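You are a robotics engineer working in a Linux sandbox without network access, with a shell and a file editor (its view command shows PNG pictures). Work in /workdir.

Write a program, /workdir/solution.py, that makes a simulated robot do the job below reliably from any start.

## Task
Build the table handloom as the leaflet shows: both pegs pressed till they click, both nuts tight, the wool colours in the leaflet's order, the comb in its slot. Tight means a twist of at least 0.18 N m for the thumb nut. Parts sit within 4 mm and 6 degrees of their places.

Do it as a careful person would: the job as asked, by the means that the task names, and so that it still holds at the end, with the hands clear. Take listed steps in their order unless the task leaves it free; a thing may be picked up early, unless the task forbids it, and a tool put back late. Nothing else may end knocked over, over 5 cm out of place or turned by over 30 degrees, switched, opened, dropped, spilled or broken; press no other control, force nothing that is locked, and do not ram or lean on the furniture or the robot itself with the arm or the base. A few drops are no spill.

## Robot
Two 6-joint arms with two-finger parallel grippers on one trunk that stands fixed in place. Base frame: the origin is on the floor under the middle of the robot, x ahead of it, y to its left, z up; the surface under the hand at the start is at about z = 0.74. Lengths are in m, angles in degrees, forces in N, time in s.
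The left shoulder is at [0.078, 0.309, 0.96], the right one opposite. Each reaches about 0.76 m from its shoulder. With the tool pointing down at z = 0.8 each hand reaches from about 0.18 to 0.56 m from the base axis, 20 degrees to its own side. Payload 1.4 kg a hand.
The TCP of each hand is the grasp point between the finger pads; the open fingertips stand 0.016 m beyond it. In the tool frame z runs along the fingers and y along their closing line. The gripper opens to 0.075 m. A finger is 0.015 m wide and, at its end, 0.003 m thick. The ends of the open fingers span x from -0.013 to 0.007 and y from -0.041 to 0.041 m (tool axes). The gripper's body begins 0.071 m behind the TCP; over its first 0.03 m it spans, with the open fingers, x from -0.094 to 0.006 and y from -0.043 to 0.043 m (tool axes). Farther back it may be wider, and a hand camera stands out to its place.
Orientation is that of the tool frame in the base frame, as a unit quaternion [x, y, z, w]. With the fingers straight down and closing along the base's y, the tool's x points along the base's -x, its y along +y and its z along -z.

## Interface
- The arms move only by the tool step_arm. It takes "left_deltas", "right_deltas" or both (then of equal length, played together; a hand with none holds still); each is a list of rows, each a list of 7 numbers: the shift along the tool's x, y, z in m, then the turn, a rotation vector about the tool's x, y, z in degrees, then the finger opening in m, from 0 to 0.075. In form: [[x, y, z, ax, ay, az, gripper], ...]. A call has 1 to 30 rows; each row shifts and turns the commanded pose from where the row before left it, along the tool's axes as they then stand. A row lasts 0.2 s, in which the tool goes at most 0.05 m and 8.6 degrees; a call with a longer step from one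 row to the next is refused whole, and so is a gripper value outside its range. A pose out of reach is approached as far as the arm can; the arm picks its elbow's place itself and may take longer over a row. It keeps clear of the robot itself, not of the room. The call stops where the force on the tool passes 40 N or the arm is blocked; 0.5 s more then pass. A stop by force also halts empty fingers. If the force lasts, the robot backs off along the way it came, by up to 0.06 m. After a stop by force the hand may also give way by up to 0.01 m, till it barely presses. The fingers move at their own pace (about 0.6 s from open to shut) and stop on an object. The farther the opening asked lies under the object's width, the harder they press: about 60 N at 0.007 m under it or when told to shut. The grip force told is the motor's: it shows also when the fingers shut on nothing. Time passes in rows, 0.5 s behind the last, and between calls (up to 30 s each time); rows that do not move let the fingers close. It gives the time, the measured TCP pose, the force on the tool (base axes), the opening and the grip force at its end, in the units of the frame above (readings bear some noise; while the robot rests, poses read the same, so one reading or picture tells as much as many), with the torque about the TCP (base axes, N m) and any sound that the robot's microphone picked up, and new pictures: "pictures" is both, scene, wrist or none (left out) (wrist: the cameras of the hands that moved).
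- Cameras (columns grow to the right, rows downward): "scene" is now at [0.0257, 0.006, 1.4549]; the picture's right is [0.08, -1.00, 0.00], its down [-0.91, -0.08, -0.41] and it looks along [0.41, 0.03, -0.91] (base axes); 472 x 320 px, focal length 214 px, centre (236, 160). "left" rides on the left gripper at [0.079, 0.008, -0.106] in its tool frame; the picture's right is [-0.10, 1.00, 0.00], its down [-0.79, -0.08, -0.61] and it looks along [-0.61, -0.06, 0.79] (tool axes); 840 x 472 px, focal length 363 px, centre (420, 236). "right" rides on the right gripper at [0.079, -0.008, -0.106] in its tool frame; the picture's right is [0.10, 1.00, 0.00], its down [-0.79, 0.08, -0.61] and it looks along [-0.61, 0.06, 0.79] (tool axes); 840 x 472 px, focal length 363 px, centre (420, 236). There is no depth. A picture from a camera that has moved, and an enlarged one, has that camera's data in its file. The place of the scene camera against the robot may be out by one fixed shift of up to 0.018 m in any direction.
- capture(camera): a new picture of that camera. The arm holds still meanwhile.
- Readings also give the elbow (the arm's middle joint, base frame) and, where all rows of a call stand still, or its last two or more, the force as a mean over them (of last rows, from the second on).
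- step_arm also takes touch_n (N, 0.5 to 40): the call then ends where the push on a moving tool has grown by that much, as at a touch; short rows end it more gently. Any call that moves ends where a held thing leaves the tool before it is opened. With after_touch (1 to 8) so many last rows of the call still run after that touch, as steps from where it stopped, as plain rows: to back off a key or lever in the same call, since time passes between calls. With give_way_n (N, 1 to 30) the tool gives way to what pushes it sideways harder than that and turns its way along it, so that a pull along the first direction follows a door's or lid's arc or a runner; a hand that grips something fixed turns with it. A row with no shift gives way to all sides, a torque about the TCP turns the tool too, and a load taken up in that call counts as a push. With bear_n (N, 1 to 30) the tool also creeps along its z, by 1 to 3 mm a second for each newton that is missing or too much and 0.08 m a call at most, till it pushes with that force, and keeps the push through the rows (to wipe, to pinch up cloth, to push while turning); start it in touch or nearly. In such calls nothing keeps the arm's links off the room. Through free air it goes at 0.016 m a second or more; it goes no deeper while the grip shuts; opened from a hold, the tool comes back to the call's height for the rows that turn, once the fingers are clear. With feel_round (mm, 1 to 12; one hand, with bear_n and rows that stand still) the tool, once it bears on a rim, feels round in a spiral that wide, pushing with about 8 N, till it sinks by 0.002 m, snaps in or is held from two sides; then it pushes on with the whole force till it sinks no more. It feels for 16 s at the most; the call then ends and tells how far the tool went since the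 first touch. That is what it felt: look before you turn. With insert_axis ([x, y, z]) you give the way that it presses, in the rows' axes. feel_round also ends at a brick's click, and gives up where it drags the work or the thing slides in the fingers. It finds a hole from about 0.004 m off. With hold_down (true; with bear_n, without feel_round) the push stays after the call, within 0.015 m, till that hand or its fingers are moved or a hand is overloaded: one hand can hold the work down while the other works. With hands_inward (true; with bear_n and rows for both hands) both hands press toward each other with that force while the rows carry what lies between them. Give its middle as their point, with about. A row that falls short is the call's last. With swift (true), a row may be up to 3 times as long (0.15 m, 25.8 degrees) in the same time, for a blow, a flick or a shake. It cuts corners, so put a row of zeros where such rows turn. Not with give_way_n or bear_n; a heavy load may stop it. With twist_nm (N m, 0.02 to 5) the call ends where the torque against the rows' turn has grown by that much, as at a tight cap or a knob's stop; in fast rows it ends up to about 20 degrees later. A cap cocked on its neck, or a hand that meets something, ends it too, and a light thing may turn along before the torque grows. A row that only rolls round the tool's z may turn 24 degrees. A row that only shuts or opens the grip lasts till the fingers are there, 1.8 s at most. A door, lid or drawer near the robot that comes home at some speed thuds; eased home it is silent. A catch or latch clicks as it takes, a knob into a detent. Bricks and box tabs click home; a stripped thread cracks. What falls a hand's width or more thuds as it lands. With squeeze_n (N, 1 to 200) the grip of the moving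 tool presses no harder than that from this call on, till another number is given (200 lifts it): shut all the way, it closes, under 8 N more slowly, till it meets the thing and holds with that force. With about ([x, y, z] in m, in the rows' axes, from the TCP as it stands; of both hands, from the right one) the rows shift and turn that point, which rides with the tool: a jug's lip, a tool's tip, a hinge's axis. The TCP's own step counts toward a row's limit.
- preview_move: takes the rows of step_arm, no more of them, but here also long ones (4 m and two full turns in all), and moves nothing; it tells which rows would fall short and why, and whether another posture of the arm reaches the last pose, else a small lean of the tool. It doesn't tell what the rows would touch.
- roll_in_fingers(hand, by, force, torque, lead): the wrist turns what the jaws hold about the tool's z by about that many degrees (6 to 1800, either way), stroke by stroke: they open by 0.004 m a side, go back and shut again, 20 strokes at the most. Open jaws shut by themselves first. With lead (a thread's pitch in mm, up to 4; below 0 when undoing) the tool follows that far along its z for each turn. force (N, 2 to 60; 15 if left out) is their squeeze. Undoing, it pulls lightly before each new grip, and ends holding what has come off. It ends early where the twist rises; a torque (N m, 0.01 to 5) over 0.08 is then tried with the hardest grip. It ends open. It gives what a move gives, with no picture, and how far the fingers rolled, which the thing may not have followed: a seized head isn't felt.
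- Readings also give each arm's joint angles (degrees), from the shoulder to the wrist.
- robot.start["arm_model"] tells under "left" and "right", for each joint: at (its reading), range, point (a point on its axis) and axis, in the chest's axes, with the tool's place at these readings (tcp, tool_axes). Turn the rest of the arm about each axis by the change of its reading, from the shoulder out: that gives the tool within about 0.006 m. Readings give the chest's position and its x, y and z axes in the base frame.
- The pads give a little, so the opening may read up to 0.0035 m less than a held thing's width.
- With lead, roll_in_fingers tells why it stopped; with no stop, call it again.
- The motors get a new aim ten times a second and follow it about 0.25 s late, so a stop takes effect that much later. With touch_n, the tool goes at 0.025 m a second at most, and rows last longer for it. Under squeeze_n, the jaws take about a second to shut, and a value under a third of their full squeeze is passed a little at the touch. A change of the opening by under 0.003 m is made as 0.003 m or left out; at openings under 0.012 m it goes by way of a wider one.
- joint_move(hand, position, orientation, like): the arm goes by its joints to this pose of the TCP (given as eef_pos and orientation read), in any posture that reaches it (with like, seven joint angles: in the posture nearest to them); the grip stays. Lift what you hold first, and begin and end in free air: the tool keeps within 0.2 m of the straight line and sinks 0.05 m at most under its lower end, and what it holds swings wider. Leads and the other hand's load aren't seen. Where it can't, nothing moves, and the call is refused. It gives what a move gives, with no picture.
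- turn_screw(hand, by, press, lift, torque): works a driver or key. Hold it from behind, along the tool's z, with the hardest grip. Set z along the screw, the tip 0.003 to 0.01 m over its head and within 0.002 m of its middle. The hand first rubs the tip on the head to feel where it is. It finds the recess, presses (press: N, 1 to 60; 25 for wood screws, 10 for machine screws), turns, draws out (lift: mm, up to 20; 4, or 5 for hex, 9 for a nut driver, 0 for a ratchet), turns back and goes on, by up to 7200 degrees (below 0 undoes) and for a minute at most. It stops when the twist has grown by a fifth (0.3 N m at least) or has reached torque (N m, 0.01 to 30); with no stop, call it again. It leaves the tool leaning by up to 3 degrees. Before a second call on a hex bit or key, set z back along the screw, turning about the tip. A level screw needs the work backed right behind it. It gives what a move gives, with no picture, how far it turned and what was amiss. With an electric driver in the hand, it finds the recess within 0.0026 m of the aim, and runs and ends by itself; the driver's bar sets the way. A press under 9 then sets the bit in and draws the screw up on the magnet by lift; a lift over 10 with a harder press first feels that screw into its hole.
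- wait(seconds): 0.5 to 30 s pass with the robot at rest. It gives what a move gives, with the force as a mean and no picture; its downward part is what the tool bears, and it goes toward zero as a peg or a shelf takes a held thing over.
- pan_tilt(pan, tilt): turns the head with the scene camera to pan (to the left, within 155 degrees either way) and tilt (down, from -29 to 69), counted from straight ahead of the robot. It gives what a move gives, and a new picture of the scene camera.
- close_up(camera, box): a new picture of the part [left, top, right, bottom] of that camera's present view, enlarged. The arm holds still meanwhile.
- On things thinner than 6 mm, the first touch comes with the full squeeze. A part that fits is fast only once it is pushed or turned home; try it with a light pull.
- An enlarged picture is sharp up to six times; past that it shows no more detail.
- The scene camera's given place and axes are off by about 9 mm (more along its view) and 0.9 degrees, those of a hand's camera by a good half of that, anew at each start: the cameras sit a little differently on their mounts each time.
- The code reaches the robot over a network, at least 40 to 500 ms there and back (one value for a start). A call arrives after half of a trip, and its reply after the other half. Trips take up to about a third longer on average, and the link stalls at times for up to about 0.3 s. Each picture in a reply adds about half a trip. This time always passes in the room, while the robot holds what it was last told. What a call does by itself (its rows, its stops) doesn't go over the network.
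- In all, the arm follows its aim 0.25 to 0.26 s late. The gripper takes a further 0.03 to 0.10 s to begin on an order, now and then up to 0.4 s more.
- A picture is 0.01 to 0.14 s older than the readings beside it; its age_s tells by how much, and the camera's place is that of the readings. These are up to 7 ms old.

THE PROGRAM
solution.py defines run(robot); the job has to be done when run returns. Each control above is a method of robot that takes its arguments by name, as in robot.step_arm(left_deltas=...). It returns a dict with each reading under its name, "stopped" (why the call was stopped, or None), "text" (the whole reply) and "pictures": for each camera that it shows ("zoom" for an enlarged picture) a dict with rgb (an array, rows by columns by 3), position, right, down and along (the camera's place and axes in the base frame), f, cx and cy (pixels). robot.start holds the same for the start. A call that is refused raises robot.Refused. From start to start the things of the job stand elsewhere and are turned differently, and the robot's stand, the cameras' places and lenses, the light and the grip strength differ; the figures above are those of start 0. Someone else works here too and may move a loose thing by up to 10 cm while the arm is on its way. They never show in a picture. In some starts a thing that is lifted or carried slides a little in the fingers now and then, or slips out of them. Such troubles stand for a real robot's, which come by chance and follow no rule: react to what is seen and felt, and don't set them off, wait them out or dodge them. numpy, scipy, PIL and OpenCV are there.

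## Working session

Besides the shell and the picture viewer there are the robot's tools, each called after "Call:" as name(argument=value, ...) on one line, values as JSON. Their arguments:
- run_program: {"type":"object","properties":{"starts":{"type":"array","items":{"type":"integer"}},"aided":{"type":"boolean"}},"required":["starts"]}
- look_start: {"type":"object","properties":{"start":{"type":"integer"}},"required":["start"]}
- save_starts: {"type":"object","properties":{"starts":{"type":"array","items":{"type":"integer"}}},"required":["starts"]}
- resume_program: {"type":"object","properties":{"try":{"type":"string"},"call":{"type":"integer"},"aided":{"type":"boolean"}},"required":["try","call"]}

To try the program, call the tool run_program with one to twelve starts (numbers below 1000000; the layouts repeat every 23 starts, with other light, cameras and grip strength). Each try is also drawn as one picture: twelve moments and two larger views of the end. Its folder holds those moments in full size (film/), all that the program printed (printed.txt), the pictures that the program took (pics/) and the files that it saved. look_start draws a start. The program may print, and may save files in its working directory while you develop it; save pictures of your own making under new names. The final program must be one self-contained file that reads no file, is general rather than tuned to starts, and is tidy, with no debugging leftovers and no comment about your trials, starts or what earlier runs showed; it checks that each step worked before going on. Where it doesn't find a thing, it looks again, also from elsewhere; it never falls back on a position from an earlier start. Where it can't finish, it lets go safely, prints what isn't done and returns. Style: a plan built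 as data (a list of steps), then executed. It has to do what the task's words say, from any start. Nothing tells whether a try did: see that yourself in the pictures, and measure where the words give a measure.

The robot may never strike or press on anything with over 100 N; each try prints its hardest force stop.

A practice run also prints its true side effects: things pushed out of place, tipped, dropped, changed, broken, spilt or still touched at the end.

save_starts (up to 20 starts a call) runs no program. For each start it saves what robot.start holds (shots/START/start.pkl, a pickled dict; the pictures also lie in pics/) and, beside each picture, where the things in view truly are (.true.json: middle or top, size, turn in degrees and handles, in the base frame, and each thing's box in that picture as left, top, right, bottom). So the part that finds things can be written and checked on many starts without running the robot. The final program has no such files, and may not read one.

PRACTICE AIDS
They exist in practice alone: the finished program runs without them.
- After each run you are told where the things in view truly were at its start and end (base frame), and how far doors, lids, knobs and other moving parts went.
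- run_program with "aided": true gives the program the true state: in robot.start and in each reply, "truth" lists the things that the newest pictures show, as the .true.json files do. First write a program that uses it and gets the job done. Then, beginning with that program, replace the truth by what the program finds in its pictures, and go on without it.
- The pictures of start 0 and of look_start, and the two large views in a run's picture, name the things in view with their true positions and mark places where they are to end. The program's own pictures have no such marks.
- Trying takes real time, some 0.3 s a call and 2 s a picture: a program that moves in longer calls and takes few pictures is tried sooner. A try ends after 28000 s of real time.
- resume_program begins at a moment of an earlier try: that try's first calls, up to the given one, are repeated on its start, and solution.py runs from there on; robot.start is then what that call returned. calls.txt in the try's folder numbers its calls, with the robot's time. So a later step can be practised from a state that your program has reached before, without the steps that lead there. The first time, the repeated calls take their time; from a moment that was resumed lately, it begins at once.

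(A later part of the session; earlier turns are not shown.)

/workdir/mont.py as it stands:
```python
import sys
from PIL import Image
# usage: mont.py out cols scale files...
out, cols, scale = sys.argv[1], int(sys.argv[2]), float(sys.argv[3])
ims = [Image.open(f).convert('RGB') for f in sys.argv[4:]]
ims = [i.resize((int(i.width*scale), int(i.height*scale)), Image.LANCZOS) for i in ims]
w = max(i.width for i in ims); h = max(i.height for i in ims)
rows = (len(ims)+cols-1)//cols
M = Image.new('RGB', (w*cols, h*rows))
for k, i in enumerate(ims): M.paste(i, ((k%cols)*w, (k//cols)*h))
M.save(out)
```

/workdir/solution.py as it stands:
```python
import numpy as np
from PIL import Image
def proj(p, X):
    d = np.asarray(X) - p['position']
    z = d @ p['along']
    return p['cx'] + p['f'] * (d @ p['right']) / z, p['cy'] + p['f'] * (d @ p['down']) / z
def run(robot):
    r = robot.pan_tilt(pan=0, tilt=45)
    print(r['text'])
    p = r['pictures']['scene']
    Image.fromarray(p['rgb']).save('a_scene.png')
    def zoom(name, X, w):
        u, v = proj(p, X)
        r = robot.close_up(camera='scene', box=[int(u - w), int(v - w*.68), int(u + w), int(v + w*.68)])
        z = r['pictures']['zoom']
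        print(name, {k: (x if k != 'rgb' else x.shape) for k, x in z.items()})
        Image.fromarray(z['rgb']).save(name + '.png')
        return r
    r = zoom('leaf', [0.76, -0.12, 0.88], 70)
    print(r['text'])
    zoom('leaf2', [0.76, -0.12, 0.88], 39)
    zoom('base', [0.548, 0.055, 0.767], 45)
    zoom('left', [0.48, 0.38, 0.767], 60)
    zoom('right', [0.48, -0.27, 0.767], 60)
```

View /workdir/v/a.png

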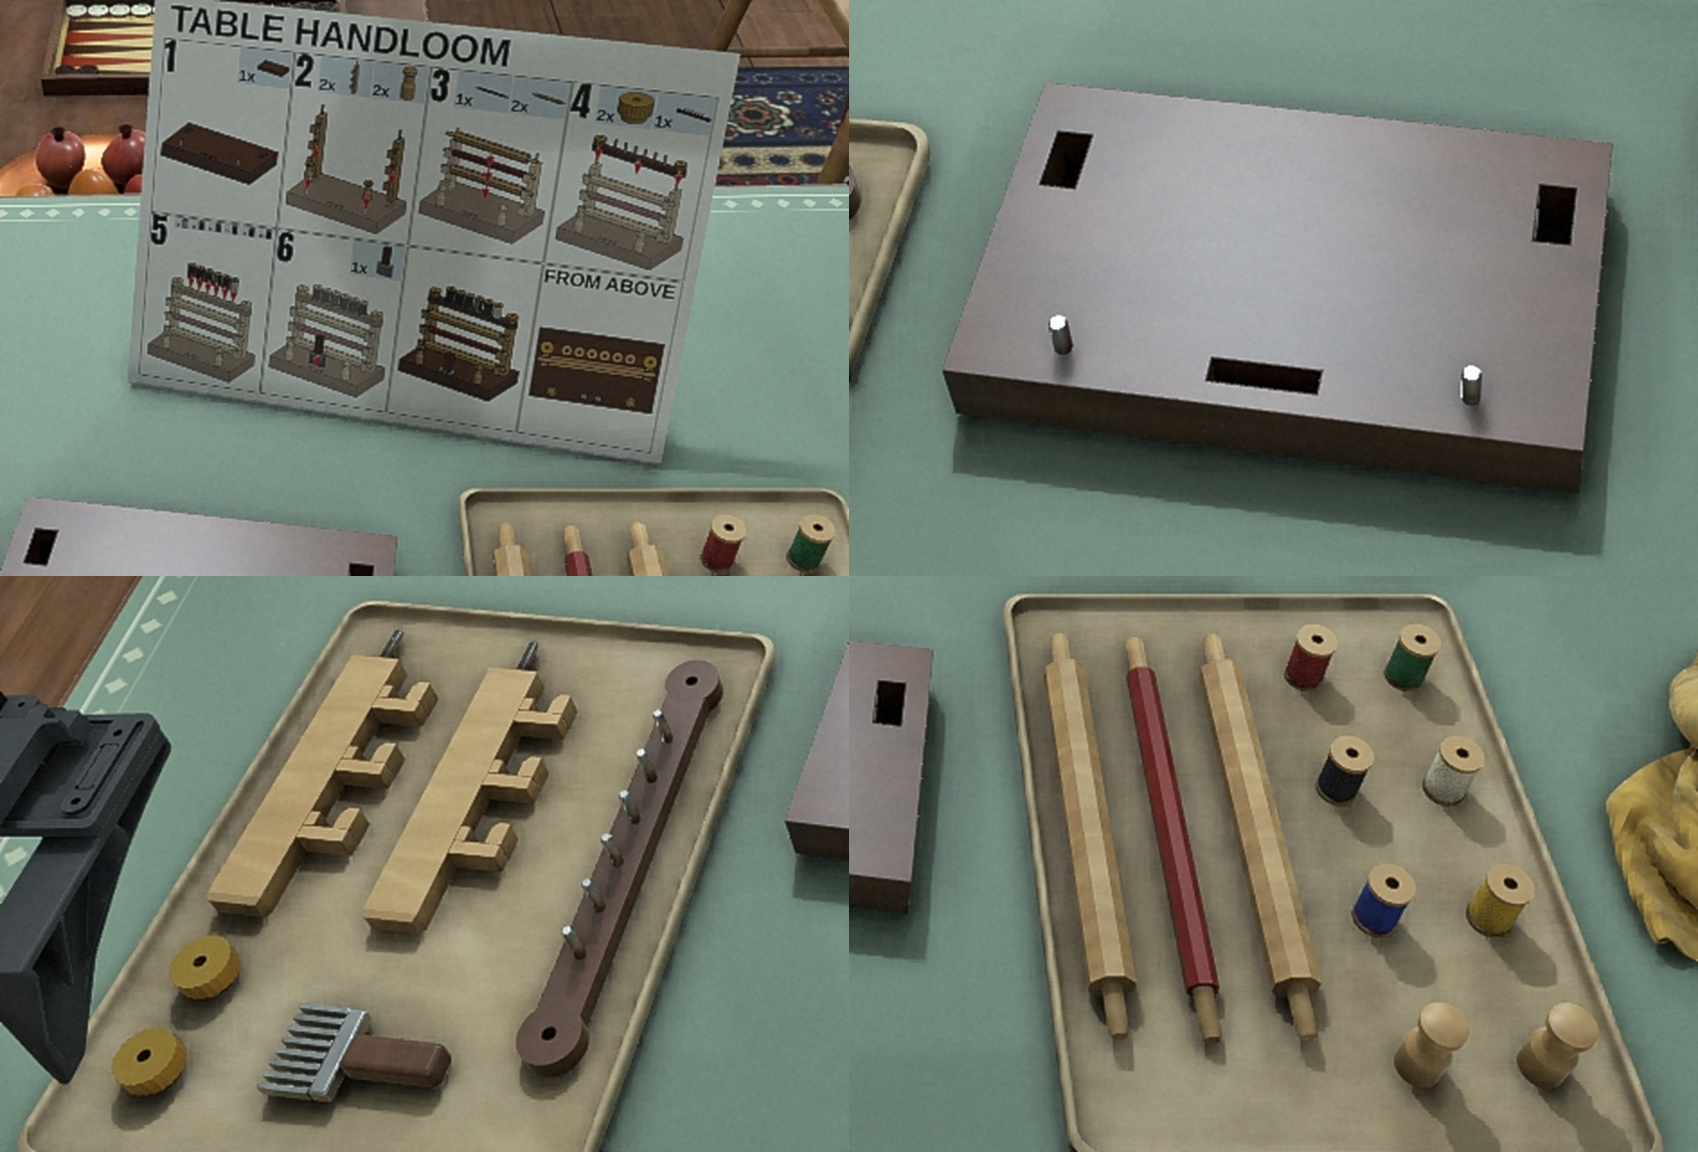

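View /workdir/v/b.png

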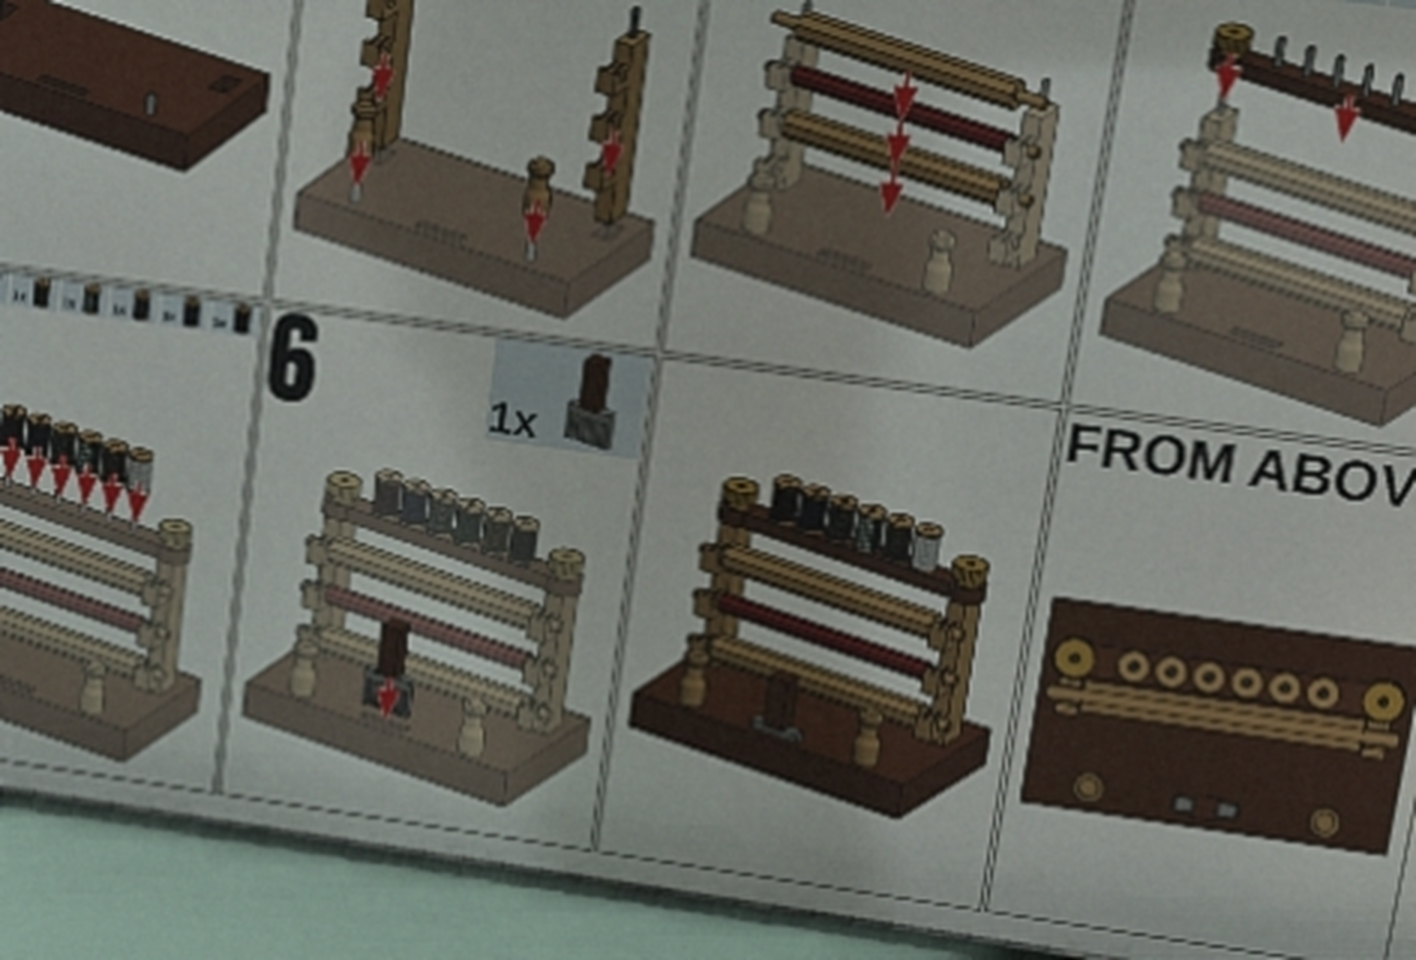

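```bash
cd /workdir; python3 mont.py v/a.png 4 1 $(for i in 0 1 2 3 4 5 6 7 8 9 10 11; do echo shots/$i/pics/000_scene.png; done); python3 - <<'EOF'
import json,pickle
for s in range(12):
    t=json.load(open(f'shots/{s}/pics/000_scene.true.json'))['things']
    d=pickle.load(open(f'shots/{s}/start.pkl','rb'))
    print(s, d['head pan, tilt'], d['chest position'], d['pictures']['left']['f'],d['pictures']['right']['f'],d['pictures']['scene']['f'])
    print('   ', '; '.join(f"{x['name'].replace(' wool bobbin','').replace('loom ','').replace('small beating ','')} {x['centre'][0]:.3f},{x['centre'][1]:.3f},{x['centre'][2]:.3f} {x['yaw']:.0f}" for x in t))
EOF
```

```text
0 [4.8, 66.0] [-0.0001, -0.0002, 0.96] 363.4 363.4 214.4
    base 0.548,0.055,0.767 -99; warp beam 0.501,-0.165,0.757 -1; red heddle rod 0.501,-0.212,0.754 -1; warp beam 0.500,-0.258,0.757 -1; upright 0.547,0.465,0.754 -93; upright 0.537,0.377,0.754 -93; bobbin rail 0.489,0.286,0.766 -7; red 0.604,-0.314,0.764 -91; blue 0.444,-0.311,0.764 -91; cream 0.523,-0.373,0.764 -91; green 0.603,-0.374,0.764 -91; yellow 0.443,-0.372,0.764 -91; black 0.524,-0.312,0.764 -91; comb 0.371,0.392,0.755 173; warping peg 0.364,-0.310,0.770 -91; thumb nut 0.369,0.496,0.755 -97
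1 [10.7, 57.0] [-0.0002, 0.0, 0.9601] 363.4 363.4 225.7
    base 0.526,0.107,0.767 -63; warp beam 0.465,-0.117,0.757 -1; red heddle rod 0.464,-0.163,0.754 -1; warp beam 0.463,-0.210,0.757 -1; upright 0.551,0.519,0.754 -86; upright 0.550,0.431,0.754 -86; bobbin rail 0.513,0.335,0.766 -1; red 0.566,-0.266,0.764 -91; blue 0.406,-0.263,0.764 -91; cream 0.485,-0.325,0.764 -91; green 0.565,-0.327,0.764 -91; yellow 0.405,-0.323,0.764 -91; black 0.486,-0.264,0.764 -91; comb 0.384,0.427,0.755 179; warping peg 0.326,-0.261,0.770 -91; thumb nut 0.370,0.530,0.755 -91
2 [-7.5, 57.3] [-0.0001, -0.0001, 0.9601] 363.4 363.4 232.7
    base 0.584,-0.017,0.767 -89; warp beam 0.476,-0.260,0.757 5; red heddle rod 0.480,-0.306,0.754 5; warp beam 0.483,-0.353,0.757 5; upright 0.534,0.392,0.754 -83; upright 0.538,0.303,0.754 -83; bobbin rail 0.506,0.206,0.766 2; red 0.593,-0.398,0.764 -85; blue 0.433,-0.411,0.764 -85; cream 0.518,-0.465,0.764 -85; green 0.598,-0.458,0.764 -85; yellow 0.438,-0.471,0.764 -85; black 0.513,-0.404,0.764 -85; comb 0.373,0.290,0.755 -178; warping peg 0.353,-0.418,0.770 -85; thumb nut 0.353,0.393,0.755 -88
3 [-5.1, 62.2] [0.0001, 0.0002, 0.9601] 363.4 363.4 176.4
    base 0.610,0.033,0.767 -93; warp beam 0.507,-0.206,0.757 2; red heddle rod 0.509,-0.252,0.754 2; warp beam 0.511,-0.299,0.757 2; upright 0.576,0.426,0.754 -88; upright 0.574,0.338,0.754 -88; bobbin rail 0.535,0.243,0.766 -2; red 0.618,-0.348,0.764 -88; blue 0.458,-0.355,0.764 -88; cream 0.540,-0.412,0.764 -88; green 0.620,-0.408,0.764 -88; yellow 0.460,-0.415,0.764 -88; black 0.538,-0.351,0.764 -88; comb 0.407,0.337,0.755 178; warping peg 0.378,-0.358,0.770 -88; thumb nut 0.396,0.440,0.755 -92
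4 [1.9, 48.4] [0.0002, 0.0, 0.96] 363.4 363.4 217.3
    base 0.582,0.041,0.767 -84; warp beam 0.483,-0.166,0.757 2; red heddle rod 0.484,-0.212,0.754 2; warp beam 0.486,-0.259,0.757 2; upright 0.549,0.469,0.754 -99; upright 0.529,0.383,0.754 -99; bobbin rail 0.473,0.297,0.766 -13; red 0.593,-0.308,0.764 -88; blue 0.434,-0.315,0.764 -88; cream 0.516,-0.372,0.764 -88; green 0.596,-0.369,0.764 -88; yellow 0.436,-0.375,0.764 -88; black 0.513,-0.311,0.764 -88; comb 0.366,0.415,0.755 167; warping peg 0.354,-0.318,0.770 -88; thumb nut 0.374,0.518,0.755 -103
5 [2.0, 63.8] [-0.0001, -0.0, 0.96] 363.4 363.4 211.5
    base 0.599,-0.013,0.767 -93; warp beam 0.539,-0.218,0.757 -1; red heddle rod 0.538,-0.264,0.754 -1; warp beam 0.538,-0.311,0.757 -1; upright 0.594,0.419,0.754 -92; upright 0.585,0.331,0.754 -92; bobbin rail 0.540,0.239,0.766 -6; red 0.642,-0.366,0.764 -91; blue 0.482,-0.364,0.764 -91; cream 0.561,-0.426,0.764 -91; green 0.641,-0.427,0.764 -91; yellow 0.481,-0.424,0.764 -91; black 0.562,-0.365,0.764 -91; comb 0.419,0.342,0.755 174; warping peg 0.402,-0.363,0.770 -91; thumb nut 0.414,0.446,0.755 -96
6 [9.1, 60.9] [0.0001, 0.0, 0.96] 363.4 363.4 183.8
    base 0.592,0.119,0.767 -83; warp beam 0.471,-0.103,0.757 2; red heddle rod 0.473,-0.150,0.754 2; warp beam 0.474,-0.196,0.757 2; upright 0.535,0.531,0.754 -94; upright 0.522,0.444,0.754 -94; bobbin rail 0.472,0.354,0.766 -8; red 0.581,-0.247,0.764 -88; blue 0.421,-0.252,0.764 -88; cream 0.503,-0.310,0.764 -88; green 0.583,-0.307,0.764 -88; yellow 0.423,-0.312,0.764 -88; black 0.501,-0.249,0.764 -88; comb 0.357,0.462,0.755 172; warping peg 0.341,-0.254,0.770 -88; thumb nut 0.357,0.566,0.755 -98
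7 [-3.8, 52.9] [-0.0001, 0.0002, 0.9603] 363.4 363.4 224.3
    base 0.546,-0.110,0.767 -89; warp beam 0.467,-0.317,0.757 3; red heddle rod 0.470,-0.363,0.754 3; warp beam 0.472,-0.410,0.757 3; upright 0.571,0.308,0.754 -103; upright 0.545,0.224,0.754 -103; bobbin rail 0.482,0.142,0.766 -17; red 0.579,-0.459,0.764 -87; blue 0.419,-0.466,0.764 -87; cream 0.502,-0.523,0.764 -87; green 0.582,-0.519,0.764 -87; yellow 0.422,-0.527,0.764 -87; black 0.499,-0.462,0.764 -87; comb 0.385,0.267,0.755 163; warping peg 0.340,-0.470,0.770 -87; thumb nut 0.401,0.370,0.755 -107
8 [8.5, 58.6] [-0.0001, -0.0002, 0.96] 363.4 363.4 233.6
    base 0.563,0.118,0.767 -74; warp beam 0.481,-0.114,0.757 11; red heddle rod 0.490,-0.160,0.754 11; warp beam 0.499,-0.206,0.757 11; upright 0.528,0.532,0.754 -82; upright 0.534,0.443,0.754 -82; bobbin rail 0.506,0.345,0.766 4; red 0.612,-0.239,0.764 -79; blue 0.455,-0.269,0.764 -79; cream 0.545,-0.313,0.764 -79; green 0.623,-0.298,0.764 -79; yellow 0.466,-0.328,0.764 -79; black 0.533,-0.254,0.764 -79; comb 0.369,0.425,0.755 -176; warping peg 0.376,-0.284,0.770 -79; thumb nut 0.347,0.527,0.755 -86
9 [5.6, 59.2] [0.0001, 0.0, 0.96] 363.4 363.4 205.5
    base 0.542,0.082,0.767 -87; warp beam 0.490,-0.174,0.757 0; red heddle rod 0.490,-0.220,0.754 0; warp beam 0.491,-0.267,0.757 0; upright 0.521,0.462,0.754 -86; upright 0.521,0.374,0.754 -86; bobbin rail 0.485,0.277,0.766 0; red 0.596,-0.320,0.764 -90; blue 0.436,-0.321,0.764 -90; cream 0.516,-0.381,0.764 -90; yellow 0.436,-0.381,0.764 -90; black 0.516,-0.321,0.764 -90; comb 0.355,0.368,0.755 180; warping peg 0.356,-0.321,0.770 -90; thumb nut 0.340,0.471,0.755 -90; warping peg 0.356,-0.382,0.770 -90
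10 [2.7, 57.0] [-0.0, 0.0001, 0.96] 363.4 363.4 206.6
    base 0.558,0.050,0.767 -74; warp beam 0.487,-0.175,0.757 4; red heddle rod 0.490,-0.221,0.754 4; warp beam 0.493,-0.268,0.757 4; upright 0.522,0.456,0.754 -83; upright 0.527,0.368,0.754 -83; bobbin rail 0.496,0.270,0.766 3; red 0.602,-0.314,0.764 -86; blue 0.442,-0.325,0.764 -86; cream 0.526,-0.380,0.764 -86; yellow 0.446,-0.385,0.764 -86; black 0.522,-0.320,0.764 -86; comb 0.361,0.353,0.755 -177; warping peg 0.362,-0.330,0.770 -86; thumb nut 0.340,0.455,0.755 -87; warping peg 0.366,-0.391,0.770 -86
11 [3.6, 57.9] [-0.0001, 0.0001, 0.9598] 363.4 363.4 238.5
    base 0.637,0.070,0.767 -75; warp beam 0.503,-0.149,0.757 3; red heddle rod 0.506,-0.196,0.754 3; warp beam 0.509,-0.242,0.757 3; upright 0.595,0.473,0.754 -86; upright 0.595,0.384,0.754 -86; bobbin rail 0.559,0.288,0.766 0; red 0.617,-0.290,0.764 -87; blue 0.457,-0.299,0.764 -87; cream 0.541,-0.355,0.764 -87; green 0.621,-0.350,0.764 -87; yellow 0.461,-0.359,0.764 -87; black 0.537,-0.294,0.764 -87; comb 0.429,0.379,0.755 180; warping peg 0.377,-0.304,0.770 -87; thumb nut 0.414,0.482,0.755 -90
```

View /workdir/v/a.png

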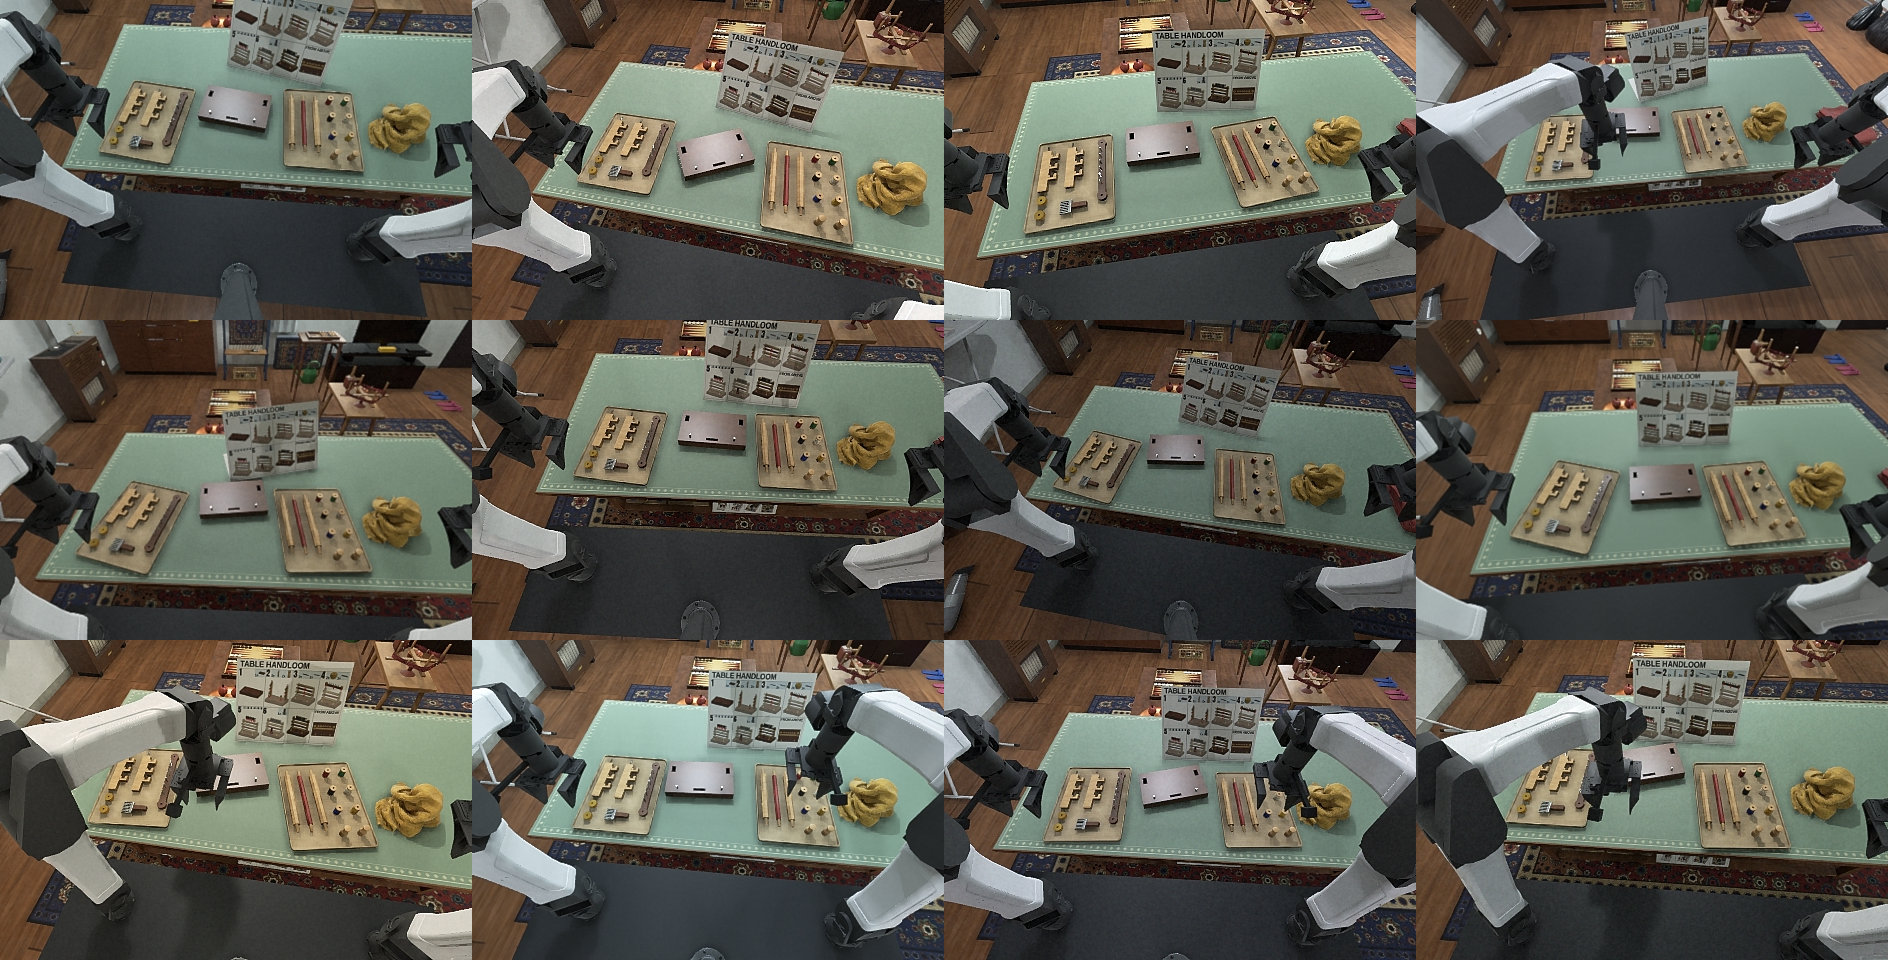

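View /workdir/runs/003_start0/film.png

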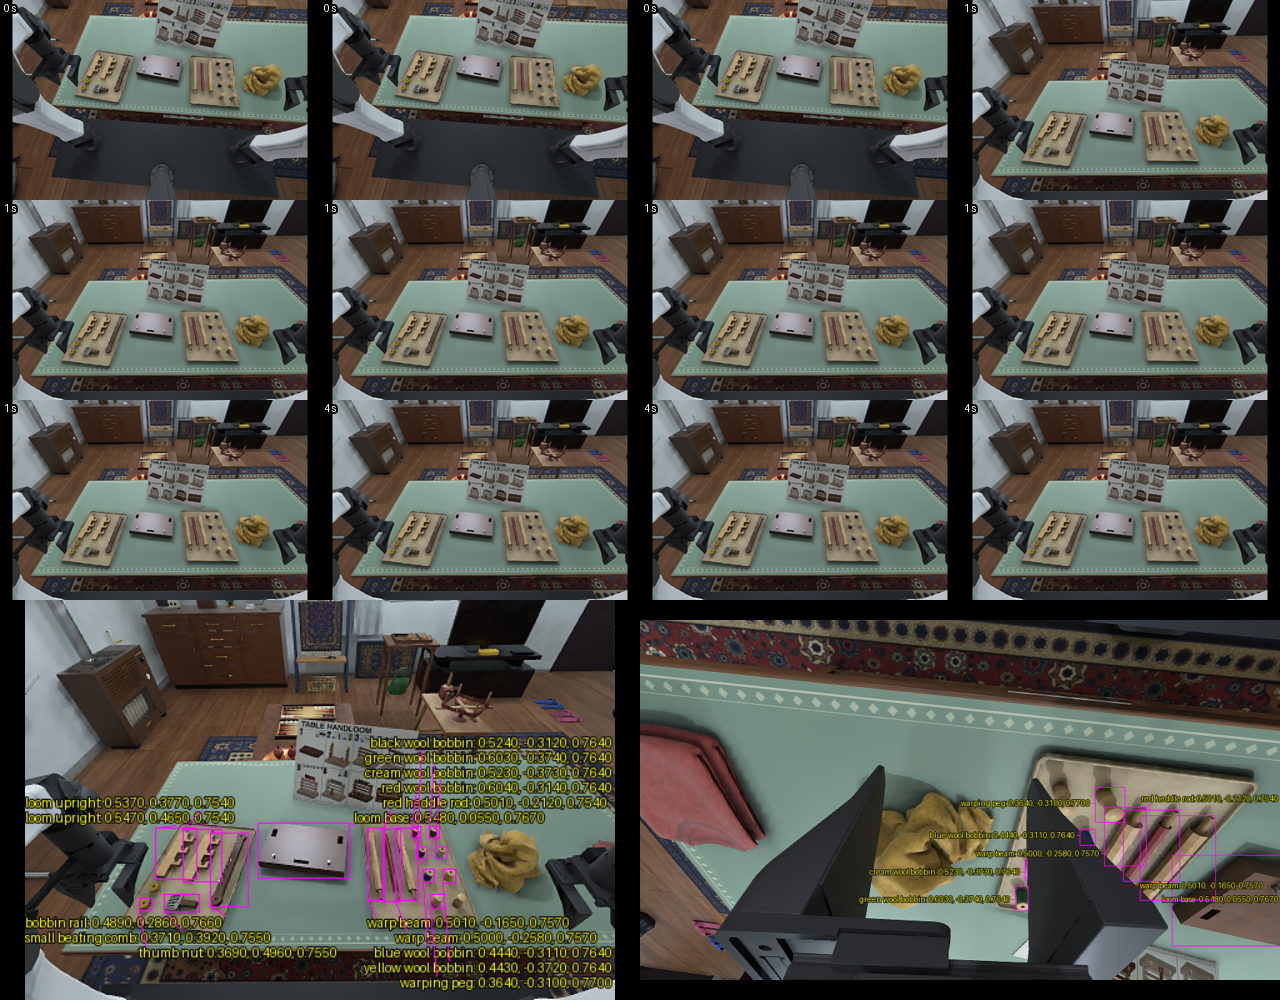

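```bash
cd /workdir; mkdir -p dev; cat > dev/kin.py <<'EOF'
import numpy as np
from scipy.spatial.transform import Rotation as Rot

def rot(v):
    v = np.asarray(v, float); a = np.sqrt(v @ v)
    if a < 1e-12: return np.eye(3)
    k = v / a
    K = np.array([[0, -k[2], k[1]], [k[2], 0, -k[0]], [-k[1], k[0], 0]])
    return np.eye(3) + np.sin(a) * K + (1 - np.cos(a)) * K @ K
def rotvec(R): return Rot.from_matrix(R).as_rotvec()
def Rx(d): return rot([np.radians(d), 0, 0])
def Ry(d): return rot([0, np.radians(d), 0])
def Rz(d): return rot([0, 0, np.radians(d)])
def pose(R=np.eye(3), p=(0, 0, 0)):
    T = np.eye(4); T[:3, :3] = R; T[:3, 3] = p; return T
def inv(T): return pose(T[:3, :3].T, -T[:3, :3].T @ T[:3, 3])
DOWN = np.diag([-1., 1., -1.])
def tool_R(yaw=0, pitch=0, lean=0):
    return Rz(yaw) @ Ry(-pitch) @ Rx(lean) @ DOWN
J = [0, 1, 3, 4, 5, 6]
class Chain:
    def __init__(s, m, chest):
        s.q0 = np.radians(np.array(m['at'])[J])
        s.lim = np.radians(np.array(m['range'])[J])
        s.pt = np.array(m['point'])[J] + chest
        s.ax = np.array(m['axis'])[J]; s.ax /= np.linalg.norm(s.ax, axis=1)[:, None]
        s.T0 = pose(Rot.from_matrix(np.array(m['tool_axes']).T).as_matrix(), np.array(m['tcp']) + chest)
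    def fk(s, q, full=False):
        R = np.eye(3); t = np.zeros(3); P = []; A = []
        for i in range(6):
            P.append(R @ s.pt[i] + t); A.append(R @ s.ax[i])
            r = rot(s.ax[i] * (q[i] - s.q0[i]))
            t = t + R @ (s.pt[i] - r @ s.pt[i]); R = R @ r
        T = pose(R, t) @ s.T0
        return (T, np.array(P), np.array(A)) if full else T
    def jac(s, q):
        T, P, A = s.fk(q, True)
        return T, np.vstack([np.cross(A, T[:3, 3] - P).T, A.T])
    def ik(s, T, q=None, it=40):
        q = s.q0.copy() if q is None else q.copy()
        W = np.array([1, 1, 1, .2, .2, .2])
        for _ in range(it):
            C, Jm = s.jac(q)
            e = np.r_[T[:3, 3] - C[:3, 3], rotvec(T[:3, :3] @ C[:3, :3].T)] * W
            if np.abs(e).max() < 2e-5: break
            Jm = Jm * W[:, None]
            d = np.linalg.solve(Jm.T @ Jm + 1e-5 * np.eye(6), Jm.T @ e)
            d *= min(1, .4 / np.abs(d).max())
            q = np.clip(q + d, s.lim[:, 0], s.lim[:, 1])
        return q, np.abs(e).max() < 5e-4
EOF
python3 - <<'EOF'
import sys; sys.path.insert(0,'dev')
from kin import *
import pickle
np.set_printoptions(precision=4,suppress=True,linewidth=150)
for s in (0,3,9):
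  d=pickle.load(open(f'shots/{s}/start.pkl','rb'))
  for h in ('left','right'):
    c=Chain(d['arm_model'][h],np.array(d['chest position']))
    T,P,A=c.fk(np.radians([0,0,90,0,90,0]),True)
    print(s,h,np.degrees(c.q0),d[h+'_eef_pos'])
    if s==0: print(T,'\n',P,'\n',A)
    else: print(T[:3,3])
d=pickle.load(open(f'shots/0/start.pkl','rb'))
c=Chain(d['arm_model']['left'],np.array(d['chest position']))
for z in (0.755,0.8,0.85,0.9,0.95,1.0,1.05):
    out=[]
    for p in (-30,-15,0,10,20,30,45,60,90):
        ok=[];q=None
        for r in np.arange(.15,.85,.01):
            qq,g=c.ik(pose(tool_R(0,p),[.06+r,.3,z]),np.radians([0,30,90,30,90,0]))
            if g: ok.append(r)
        out.append(f'{p}:{min(ok):.2f}-{max(ok):.2f}' if ok else f'{p}:-')
    print(z,*out)
EOF
```

```text
0 left [-26.28   5.02 102.07  72.86  90.47 -26.31] [0.2802, 0.4319, 0.9682]
[[ 0.0001  0.0002  1.      0.5652]
 [-0.      1.     -0.0002  0.2998]
 [-1.     -0.      0.0001  1.2401]
 [ 0.      0.      0.      1.    ]] 
 [[0.0599 0.2998 0.9191]
 [0.0798 0.2998 0.96  ]
 [0.0799 0.2998 1.224 ]
 [0.3248 0.2997 1.2841]
 [0.3989 0.2998 1.3236]
 [0.4341 0.2998 1.2841]] 
 [[ 0.      0.     -1.    ]
 [ 0.0001  1.      0.    ]
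 [ 0.0001  1.      0.    ]
 [ 0.0001  1.      0.    ]
 [-0.0001  0.      1.    ]
 [-1.      0.0002 -0.0001]]
0 right [-40.42   4.44 102.67  72.47  90.56 -40.17] [0.2385, -0.4918, 0.9683]
[[ 0.0001 -0.      1.      0.5652]
 [ 0.0001  1.      0.     -0.3002]
 [-1.      0.0001  0.0001  1.2401]
 [ 0.      0.      0.      1.    ]] 
 [[ 0.0599 -0.3002  0.9191]
 [ 0.0798 -0.3002  0.96  ]
 [ 0.0799 -0.3002  1.224 ]
 [ 0.3249 -0.3002  1.284 ]
 [ 0.3989 -0.3002  1.3236]
 [ 0.4342 -0.3002  1.2841]] 
 [[ 0.      0.      1.    ]
 [ 0.      1.      0.    ]
 [ 0.      1.      0.    ]
 [ 0.      1.     -0.    ]
 [ 0.0001 -0.     -1.    ]
 [ 1.      0.      0.    ]]
3 left [33.66 20.21 82.95 77.1  89.8  33.42] [0.3173, 0.0987, 0.9704]
[0.5654 0.3002 1.2401]
3 right [-43.35   4.1  102.73  72.63  90.74 -43.22] [0.2275, -0.5026, 0.9699]
[ 0.5653 -0.2998  1.2402]
9 left [-26.54   5.17 102.34  72.46  90.66 -26.64] [0.2799, 0.4337, 0.9665]
[0.5653 0.3    1.2399]
9 right [12.4  19.11 84.62 76.51 89.81 12.45] [0.365, -0.2227, 0.9696]
[ 0.5654 -0.3     1.24  ]
0.755 -30:0.15-0.35 -15:0.15-0.42 0:0.15-0.49 10:0.15-0.53 20:0.15-0.57 30:0.19-0.61 45:0.25-0.67 60:0.32-0.72 90:0.58-0.75
0.8 -30:0.15-0.34 -15:0.15-0.42 0:0.15-0.48 10:0.15-0.52 20:0.15-0.57 30:0.15-0.61 45:0.24-0.67 60:0.30-0.72 90:0.56-0.76
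0.85 -30:0.15-0.31 -15:0.15-0.39 0:0.15-0.47 10:0.15-0.51 20:0.15-0.56 30:0.15-0.60 45:0.15-0.66 60:0.28-0.72 90:0.53-0.77
0.9 -30:0.15-0.26 -15:0.15-0.36 0:0.15-0.45 10:0.15-0.50 20:0.15-0.54 30:0.15-0.59 45:0.15-0.65 60:0.18-0.71 90:0.47-0.77
0.95 -30:0.15-0.17 -15:0.15-0.30 0:0.15-0.41 10:0.15-0.47 20:0.15-0.52 30:0.15-0.56 45:0.15-0.63 60:0.16-0.70 90:0.34-0.77
1.0 -30:- -15:- 0:0.15-0.35 10:0.15-0.43 20:0.15-0.49 30:0.15-0.54 45:0.15-0.61 60:0.15-0.68 90:0.24-0.77
1.05 -30:- -15:- 0:- 10:0.15-0.36 20:0.15-0.44 30:0.15-0.50 45:0.15-0.58 60:0.15-0.65 90:0.22-0.75
```

```bash
cd /workdir; cat > dev/mot0.py <<'EOF'
import pickle
from PIL import Image
np.set_printoptions(precision=4, suppress=True, linewidth=160)
def meas(r, h): return pose(Rot.from_quat(r[h + '_orientation']).as_matrix(), r[h + '_eef_pos'])
def rows_to(A, B, g, step=.03, turn=6.):
    D = inv(A) @ B; rv = rotvec(D[:3, :3])
    n = int(max(1, np.ceil(np.linalg.norm(D[:3, 3]) / step), np.ceil(np.degrees(np.linalg.norm(rv)) / turn)))
    return [[*(rot(rv * i / n).T @ D[:3, 3] / n), *np.degrees(rv / n), g] for i in range(n)]
def diff(A, B): return np.r_[(B[:3, 3] - A[:3, 3]) * 1000, np.degrees(rotvec(B[:3, :3] @ A[:3, :3].T))].round(2)
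def proj(p, X):
    d = np.asarray(X) - p['position']
    z = d @ p['along']
    return p['cx'] + p['f'] * (d @ p['right']) / z, p['cy'] + p['f'] * (d @ p['down']) / z
def save(name, p, r=None):
    Image.fromarray(p['rgb']).save(name + '.png')
    pickle.dump((p, None if r is None else {k: v for k, v in r.items() if k != 'pictures'}), open(name + '.pkl', 'wb'))
EOF
cat > dev/e1.py <<'EOF'
def run(robot):
    r = robot.start
    h = 'right'
    C = meas(r, h)
    for T in [pose(tool_R(0, 35), [.5, -.25, .95]), pose(tool_R(5, 38), [.63, -.15, .88])]:
        rows = rows_to(C, T, .075)
        r = robot.step_arm(right_deltas=rows)
        print('err', diff(T, meas(r, h)), r['right_ft_force'], r['clock'])
        C = T
    print(r['text'])
    for i in range(3):
        r = robot.step_arm(right_deltas=[[0,0,0,0,0,0,.075]])
        print('zero', diff(T, meas(r, h)), r['right_ft_force'], r['clock'])
    r = robot.capture(camera='right'); print(r.keys(), r['text']); save('w0', r['pictures']['right'], r)
    p = r['pictures']['right']
    for k, (u, v) in enumerate([(420, 236), (420, 150), (420, 320), (560, 236), (700, 236), (280, 236)]):
        r = robot.close_up(camera='right', box=[u - 90, v - 50, u + 90, v + 50]); save(f'z{k}', r['pictures']['zoom'], r)
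    # small steps
    for ax in range(3):
        for d in [1]*8 + [-1]*10:
            row = [0,0,0,0,0,0,.075]; row[ax] = d * .001
            r = robot.step_arm(right_deltas=[row])
            C = C @ pose(p=row[:3])
            print(ax, d, ((inv(T) @ C)[:3, 3]*1000).round(1), ((inv(T) @ meas(r, h))[:3, 3] * 1000).round(1), r['right_ft_force'])
EOF
cat dev/kin.py dev/mot0.py dev/e1.py > solution.py
```

```text
(no output)
```

Call:
run_program(starts=[0], aided=true)

```text
start 0: the program ran to its end; ended at 61 s after 66 calls; force stops 0; side effects: none; picture: runs/004_start0/film.png
truly, at the start (base frame, m): loom base middle [0.548, 0.055, 0.767], turned -99.0 degrees; warp beam middle [0.501, -0.165, 0.757], turned -1.0 degrees; red heddle rod middle [0.501, -0.212, 0.754], turned -1.0 degrees; warp beam middle [0.5, -0.258, 0.757], turned -1.0 degrees; loom upright middle [0.547, 0.465, 0.754], turned -93.0 degrees; loom upright middle [0.537, 0.377, 0.754], turned -93.0 degrees; bobbin rail middle [0.489, 0.286, 0.766], turned -7.0 degrees; red wool bobbin middle [0.604, -0.314, 0.764], turned -91.0 degrees; blue wool bobbin middle [0.444, -0.311, 0.764], turned -91.0 degrees; cream wool bobbin middle [0.523, -0.373, 0.764], turned -91.0 degrees; green wool bobbin middle [0.603, -0.374, 0.764], turned -91.0 degrees; yellow wool bobbin middle [0.443, -0.372, 0.764], turned -91.0 degrees; black wool bobbin middle [0.524, -0.312, 0.764], turned -91.0 degrees; small beating comb middle [0.371, 0.392, 0.755], turned 173.0 degrees; warping peg middle [0.364, -0.31, 0.77], turned -91.0 degrees; thumb nut middle [0.369, 0.496, 0.755], turned -97.0 degrees
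truly, at the end (base frame, m): loom base middle [0.548, 0.055, 0.767], turned -99.0 degrees; warp beam middle [0.501, -0.165, 0.757], turned -1.0 degrees; red heddle rod middle [0.501, -0.212, 0.754], turned -1.0 degrees; warp beam middle [0.5, -0.258, 0.757], turned -1.0 degrees; loom upright middle [0.547, 0.465, 0.754], turned -93.0 degrees; loom upright middle [0.537, 0.377, 0.754], turned -93.0 degrees; bobbin rail middle [0.489, 0.286, 0.766], turned -7.0 degrees; red wool bobbin middle [0.604, -0.314, 0.764], turned -91.0 degrees; blue wool bobbin middle [0.444, -0.311, 0.764], turned -91.0 degrees; cream wool bobbin middle [0.523, -0.373, 0.764], turned -91.0 degrees; green wool bobbin middle [0.603, -0.374, 0.764], turned -91.0 degrees; yellow wool bobbin middle [0.443, -0.372, 0.764], turned -91.0 degrees; black wool bobbin middle [0.524, -0.312, 0.764], turned -91.0 degrees; small beating comb middle [0.371, 0.392, 0.755], turned 173.0 degrees; warping peg middle [0.364, -0.31, 0.77], turned -91.0 degrees; thumb nut middle [0.369, 0.496, 0.755], turned -97.0 degrees
 -0. -0.] [10.6 -0.1  2.5] [1.8, 0.3, 0.7]
0 -1 [ 7. -0. -0.] [10.9 -0.4  3.1] [-2.9, -1.3, -0.7]
0 -1 [ 6. -0. -0.] [ 8.7 -0.   2.1] [-0.7, -0.9, -0.6]
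0 -1 [ 5. -0. -0.] [5.3 0.3 0.3] [-1.5, -1.0, -0.6]
0 -1 [ 4. -0. -0.] [ 3.6 -0.  -0.6] [-2.4, -0.2, -0.3]
0 -1 [ 3. -0. -0.] [ 3.5 -0.  -0.6] [-0.1, -0.6, -0.1]
0 -1 [ 2. -0. -0.] [ 0.9  0.3 -1.2] [-3.3, -1.8, -1.8]
0 -1 [ 1. -0. -0.] [-0.3  0.6 -1.6] [-4.3, -1.2, -0.9]
0 -1 [0. 0. 0.] [-1.4 -1.1 -1.6] [-4.3, -0.7, -0.4]
0 -1 [-1.  0.  0.] [-2.4  0.1 -2.2] [-0.7, -0.3, -0.7]
0 -1 [-2.  0.  0.] [-3.1  0.4 -1.9] [-2.1, -0.6, -0.4]
1 1 [-2.  1.  0.] [-3.3  0.5 -1.4] [-1.6, -0.1, 0.2]
1 1 [-2.  2.  0.] [-3.9  1.8 -1.5] [-1.7, -0.3, -1.6]
1 1 [-2.  3.  0.] [-3.8  2.3 -1.7] [-0.9, -0.8, -0.2]
1 1 [-2.  4.  0.] [-3.7  3.4 -0.7] [-1.5, -0.2, -1.1]
1 1 [-2.  5.  0.] [-3.3  4.6 -0.7] [-0.8, 0.1, -0.1]
1 1 [-2.  6.  0.] [-3.   6.1 -0.9] [-1.1, -0.8, -1.6]
1 1 [-2.  7.  0.] [-3.2  6.1 -0.7] [0.2, -0.4, 0.0]
1 1 [-2.  8.  0.] [-2.9  8.1 -1.1] [-0.8, -0.5, 0.8]
1 -1 [-2.  7.  0.] [-3.6  7.5 -0.9] [-1.9, -1.0, 0.0]
1 -1 [-2.  6.  0.] [-3.4  7.4 -1. ] [0.2, -0.3, 0.2]
1 -1 [-2.  5.  0.] [-3.5  5.8 -0.9] [-0.9, 0.2, 0.2]
1 -1 [-2.  4.  0.] [-3.4  5.4 -0.6] [-1.5, -0.9, -0.4]
1 -1 [-2.  3.  0.] [-1.9  4.5  0.3] [-2.5, -0.7, -0.3]
1 -1 [-2.  2.  0.] [-2.1  4.   0.3] [0.4, 0.4, -0.4]
1 -1 [-2.  1.  0.] [-2.   3.5  0.3] [1.3, 0.2, 0.3]
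1 -1 [-2.  0.  0.] [-2.3  2.4  0.4] [0.8, 0.5, 0.6]
1 -1 [-2. -1. -0.] [-1.7  0.7  1. ] [0.8, 0.8, 0.2]
1 -1 [-2. -2.  0.] [-0.2 -0.8  1.7] [0.7, 1.2, 0.4]
2 1 [-2. -2.  1.] [-0.2 -1.1  2. ] [2.3, 0.9, 0.6]
2 1 [-2. -2.  2.] [-0.3 -0.7  2.3] [-2.5, -1.0, 0.1]
2 1 [-2. -2.  3.] [-0.7 -2.   2.9] [-2.0, -0.2, -1.2]
2 1 [-2. -2.  4.] [-1.1 -1.6  2.6] [0.1, 0.5, 0.1]
2 1 [-2. -2.  5.] [-0.9 -2.   3.3] [-3.7, -0.1, 0.6]
2 1 [-2. -2.  6.] [-1.8 -1.5  3.5] [-1.1, 0.0, 0.3]
2 1 [-2. -2.  7.] [-3.2 -1.1  4.8] [-2.5, -0.4, 0.2]
2 1 [-2. -2.  8.] [-3.4 -1.3  5.7] [-1.0, -0.4, -0.8]
2 -1 [-2. -2.  7.] [-3.6 -1.3  5.5] [-1.0, -0.6, 0.7]
2 -1 [-2. -2.  6.] [-3.5 -1.3  5.6] [-0.8, -0.5, 0.2]
2 -1 [-2. -2.  5.] [-1.9 -1.3  5.8] [3.6, 0.9, -1.2]
2 -1 [-2. -2.  4.] [-0.1  0.3  5.6] [1.2, -0.3, -0.7]
2 -1 [-2. -2.  3.] [ 0.9 -1.3  5. ] [1.2, 0.9, -0.5]
2 -1 [-2. -2.  2.] [ 0.7 -1.2  4.6] [1.2, 0.1, -0.1]
2 -1 [-2. -2.  1.] [ 0.6 -1.1  4.6] [0.9, 0.3, -0.4]
2 -1 [-2. -2.  0.] [ 0.6 -1.4  3.8] [0.8, -0.5, -0.8]
2 -1 [-2. -2. -1.] [-0.3 -1.2  1.6] [1.2, 0.6, 0.6]
2 -1 [-2. -2. -2.] [ 0.3 -1.4  1.8] [-1.2, 0.8, -0.2]
```

```bash
cd /workdir; R=runs/004_start0; head -42 $R/printed.txt | grep -v "^left"; python3 mont.py v/a.png 2 1 $R/w0.png $R/z0.png $R/z1.png $R/z2.png $R/z3.png $R/z5.png
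```

```text
err [-1.8   1.2   0.4   0.04  0.45  0.25] [1.6, 0.0, 0.5] 3.2
err [-0.4  -0.6   1.3   0.09  0.15  0.  ] [-3.7, -0.4, 0.5] 5.1
clock: 5.1
right_eef_pos: [0.6296, -0.1506, 0.8813]
right_orientation: [-0.041, 0.945, 0.015, 0.324]
right_ft_force: [-3.7, -0.4, 0.5]
right_torque: [0.0, 0.02, -0.02]
right_gripper_width: 0.0751
right_grasp_force: 0.1
right_joint angles: [15.9, 51.5, 0.0, 58.2, 32.9, 96.6, 8.6]
right_elbow: [0.2779, -0.238, 1.1237]
right joints allow a turn about the tool's z of: [110.0, -130.0]
chest position: [-0.0001, -0.0002, 0.96]
chest axes: [[1.0, 0.0, 0.0], [0.0, 1.0, 0.0], [0.0, 0.0, 1.0]]
head pan, tilt: [4.8, 66.0]
zero [-0.3  -0.6   1.3   0.09  0.15  0.  ] [-0.8, -0.8, 0.0] 6.0
zero [-0.3  -0.6   1.3   0.09  0.15  0.  ] [-1.4, -0.3, 0.9] 6.9
zero [-0.3  -0.6   1.3   0.09  0.15  0.  ] [-1.1, 0.1, -0.5] 7.8
dict_keys(['stopped', 'text', 'taken', 'truth', 'pictures']) taken
0 1 [ 1. -0. -0.] [-0.7 -0.4 -1.2] [-0.1, -0.4, 0.3]
0 1 [ 2. -0. -0.] [ 1.7 -0.6  0.1] [0.1, -0.2, -0.8]
0 1 [ 3. -0. -0.] [ 3.9 -0.7  1.4] [1.2, 0.1, -0.1]
0 1 [ 4. -0. -0.] [ 6.2 -1.   2.3] [2.3, 0.2, 0.3]
0 1 [ 5. -0. -0.] [ 6.5 -1.   2.4] [1.4, 1.2, 0.9]
0 1 [ 6. -0. -0.] [ 8.6 -0.3  3.3] [1.3, 0.2, -0.1]
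0 1 [ 7. -0. -0.] [9.4 0.2 2. ] [2.3, 0.7, -0.6]
0 1 [ 8. -0. -0.] [10.6 -0.1  2.5] [1.8, 0.3, 0.7]
0 -1 [ 7. -0. -0.] [10.9 -0.4  3.1] [-2.9, -1.3, -0.7]
0 -1 [ 6. -0. -0.] [ 8.7 -0.   2.1] [-0.7, -0.9, -0.6]
0 -1 [ 5. -0. -0.] [5.3 0.3 0.3] [-1.5, -1.0, -0.6]
0 -1 [ 4. -0. -0.] [ 3.6 -0.  -0.6] [-2.4, -0.2, -0.3]
0 -1 [ 3. -0. -0.] [ 3.5 -0.  -0.6] [-0.1, -0.6, -0.1]
0 -1 [ 2. -0. -0.] [ 0.9  0.3 -1.2] [-3.3, -1.8, -1.8]
0 -1 [ 1. -0. -0.] [-0.3  0.6 -1.6] [-4.3, -1.2, -0.9]
```

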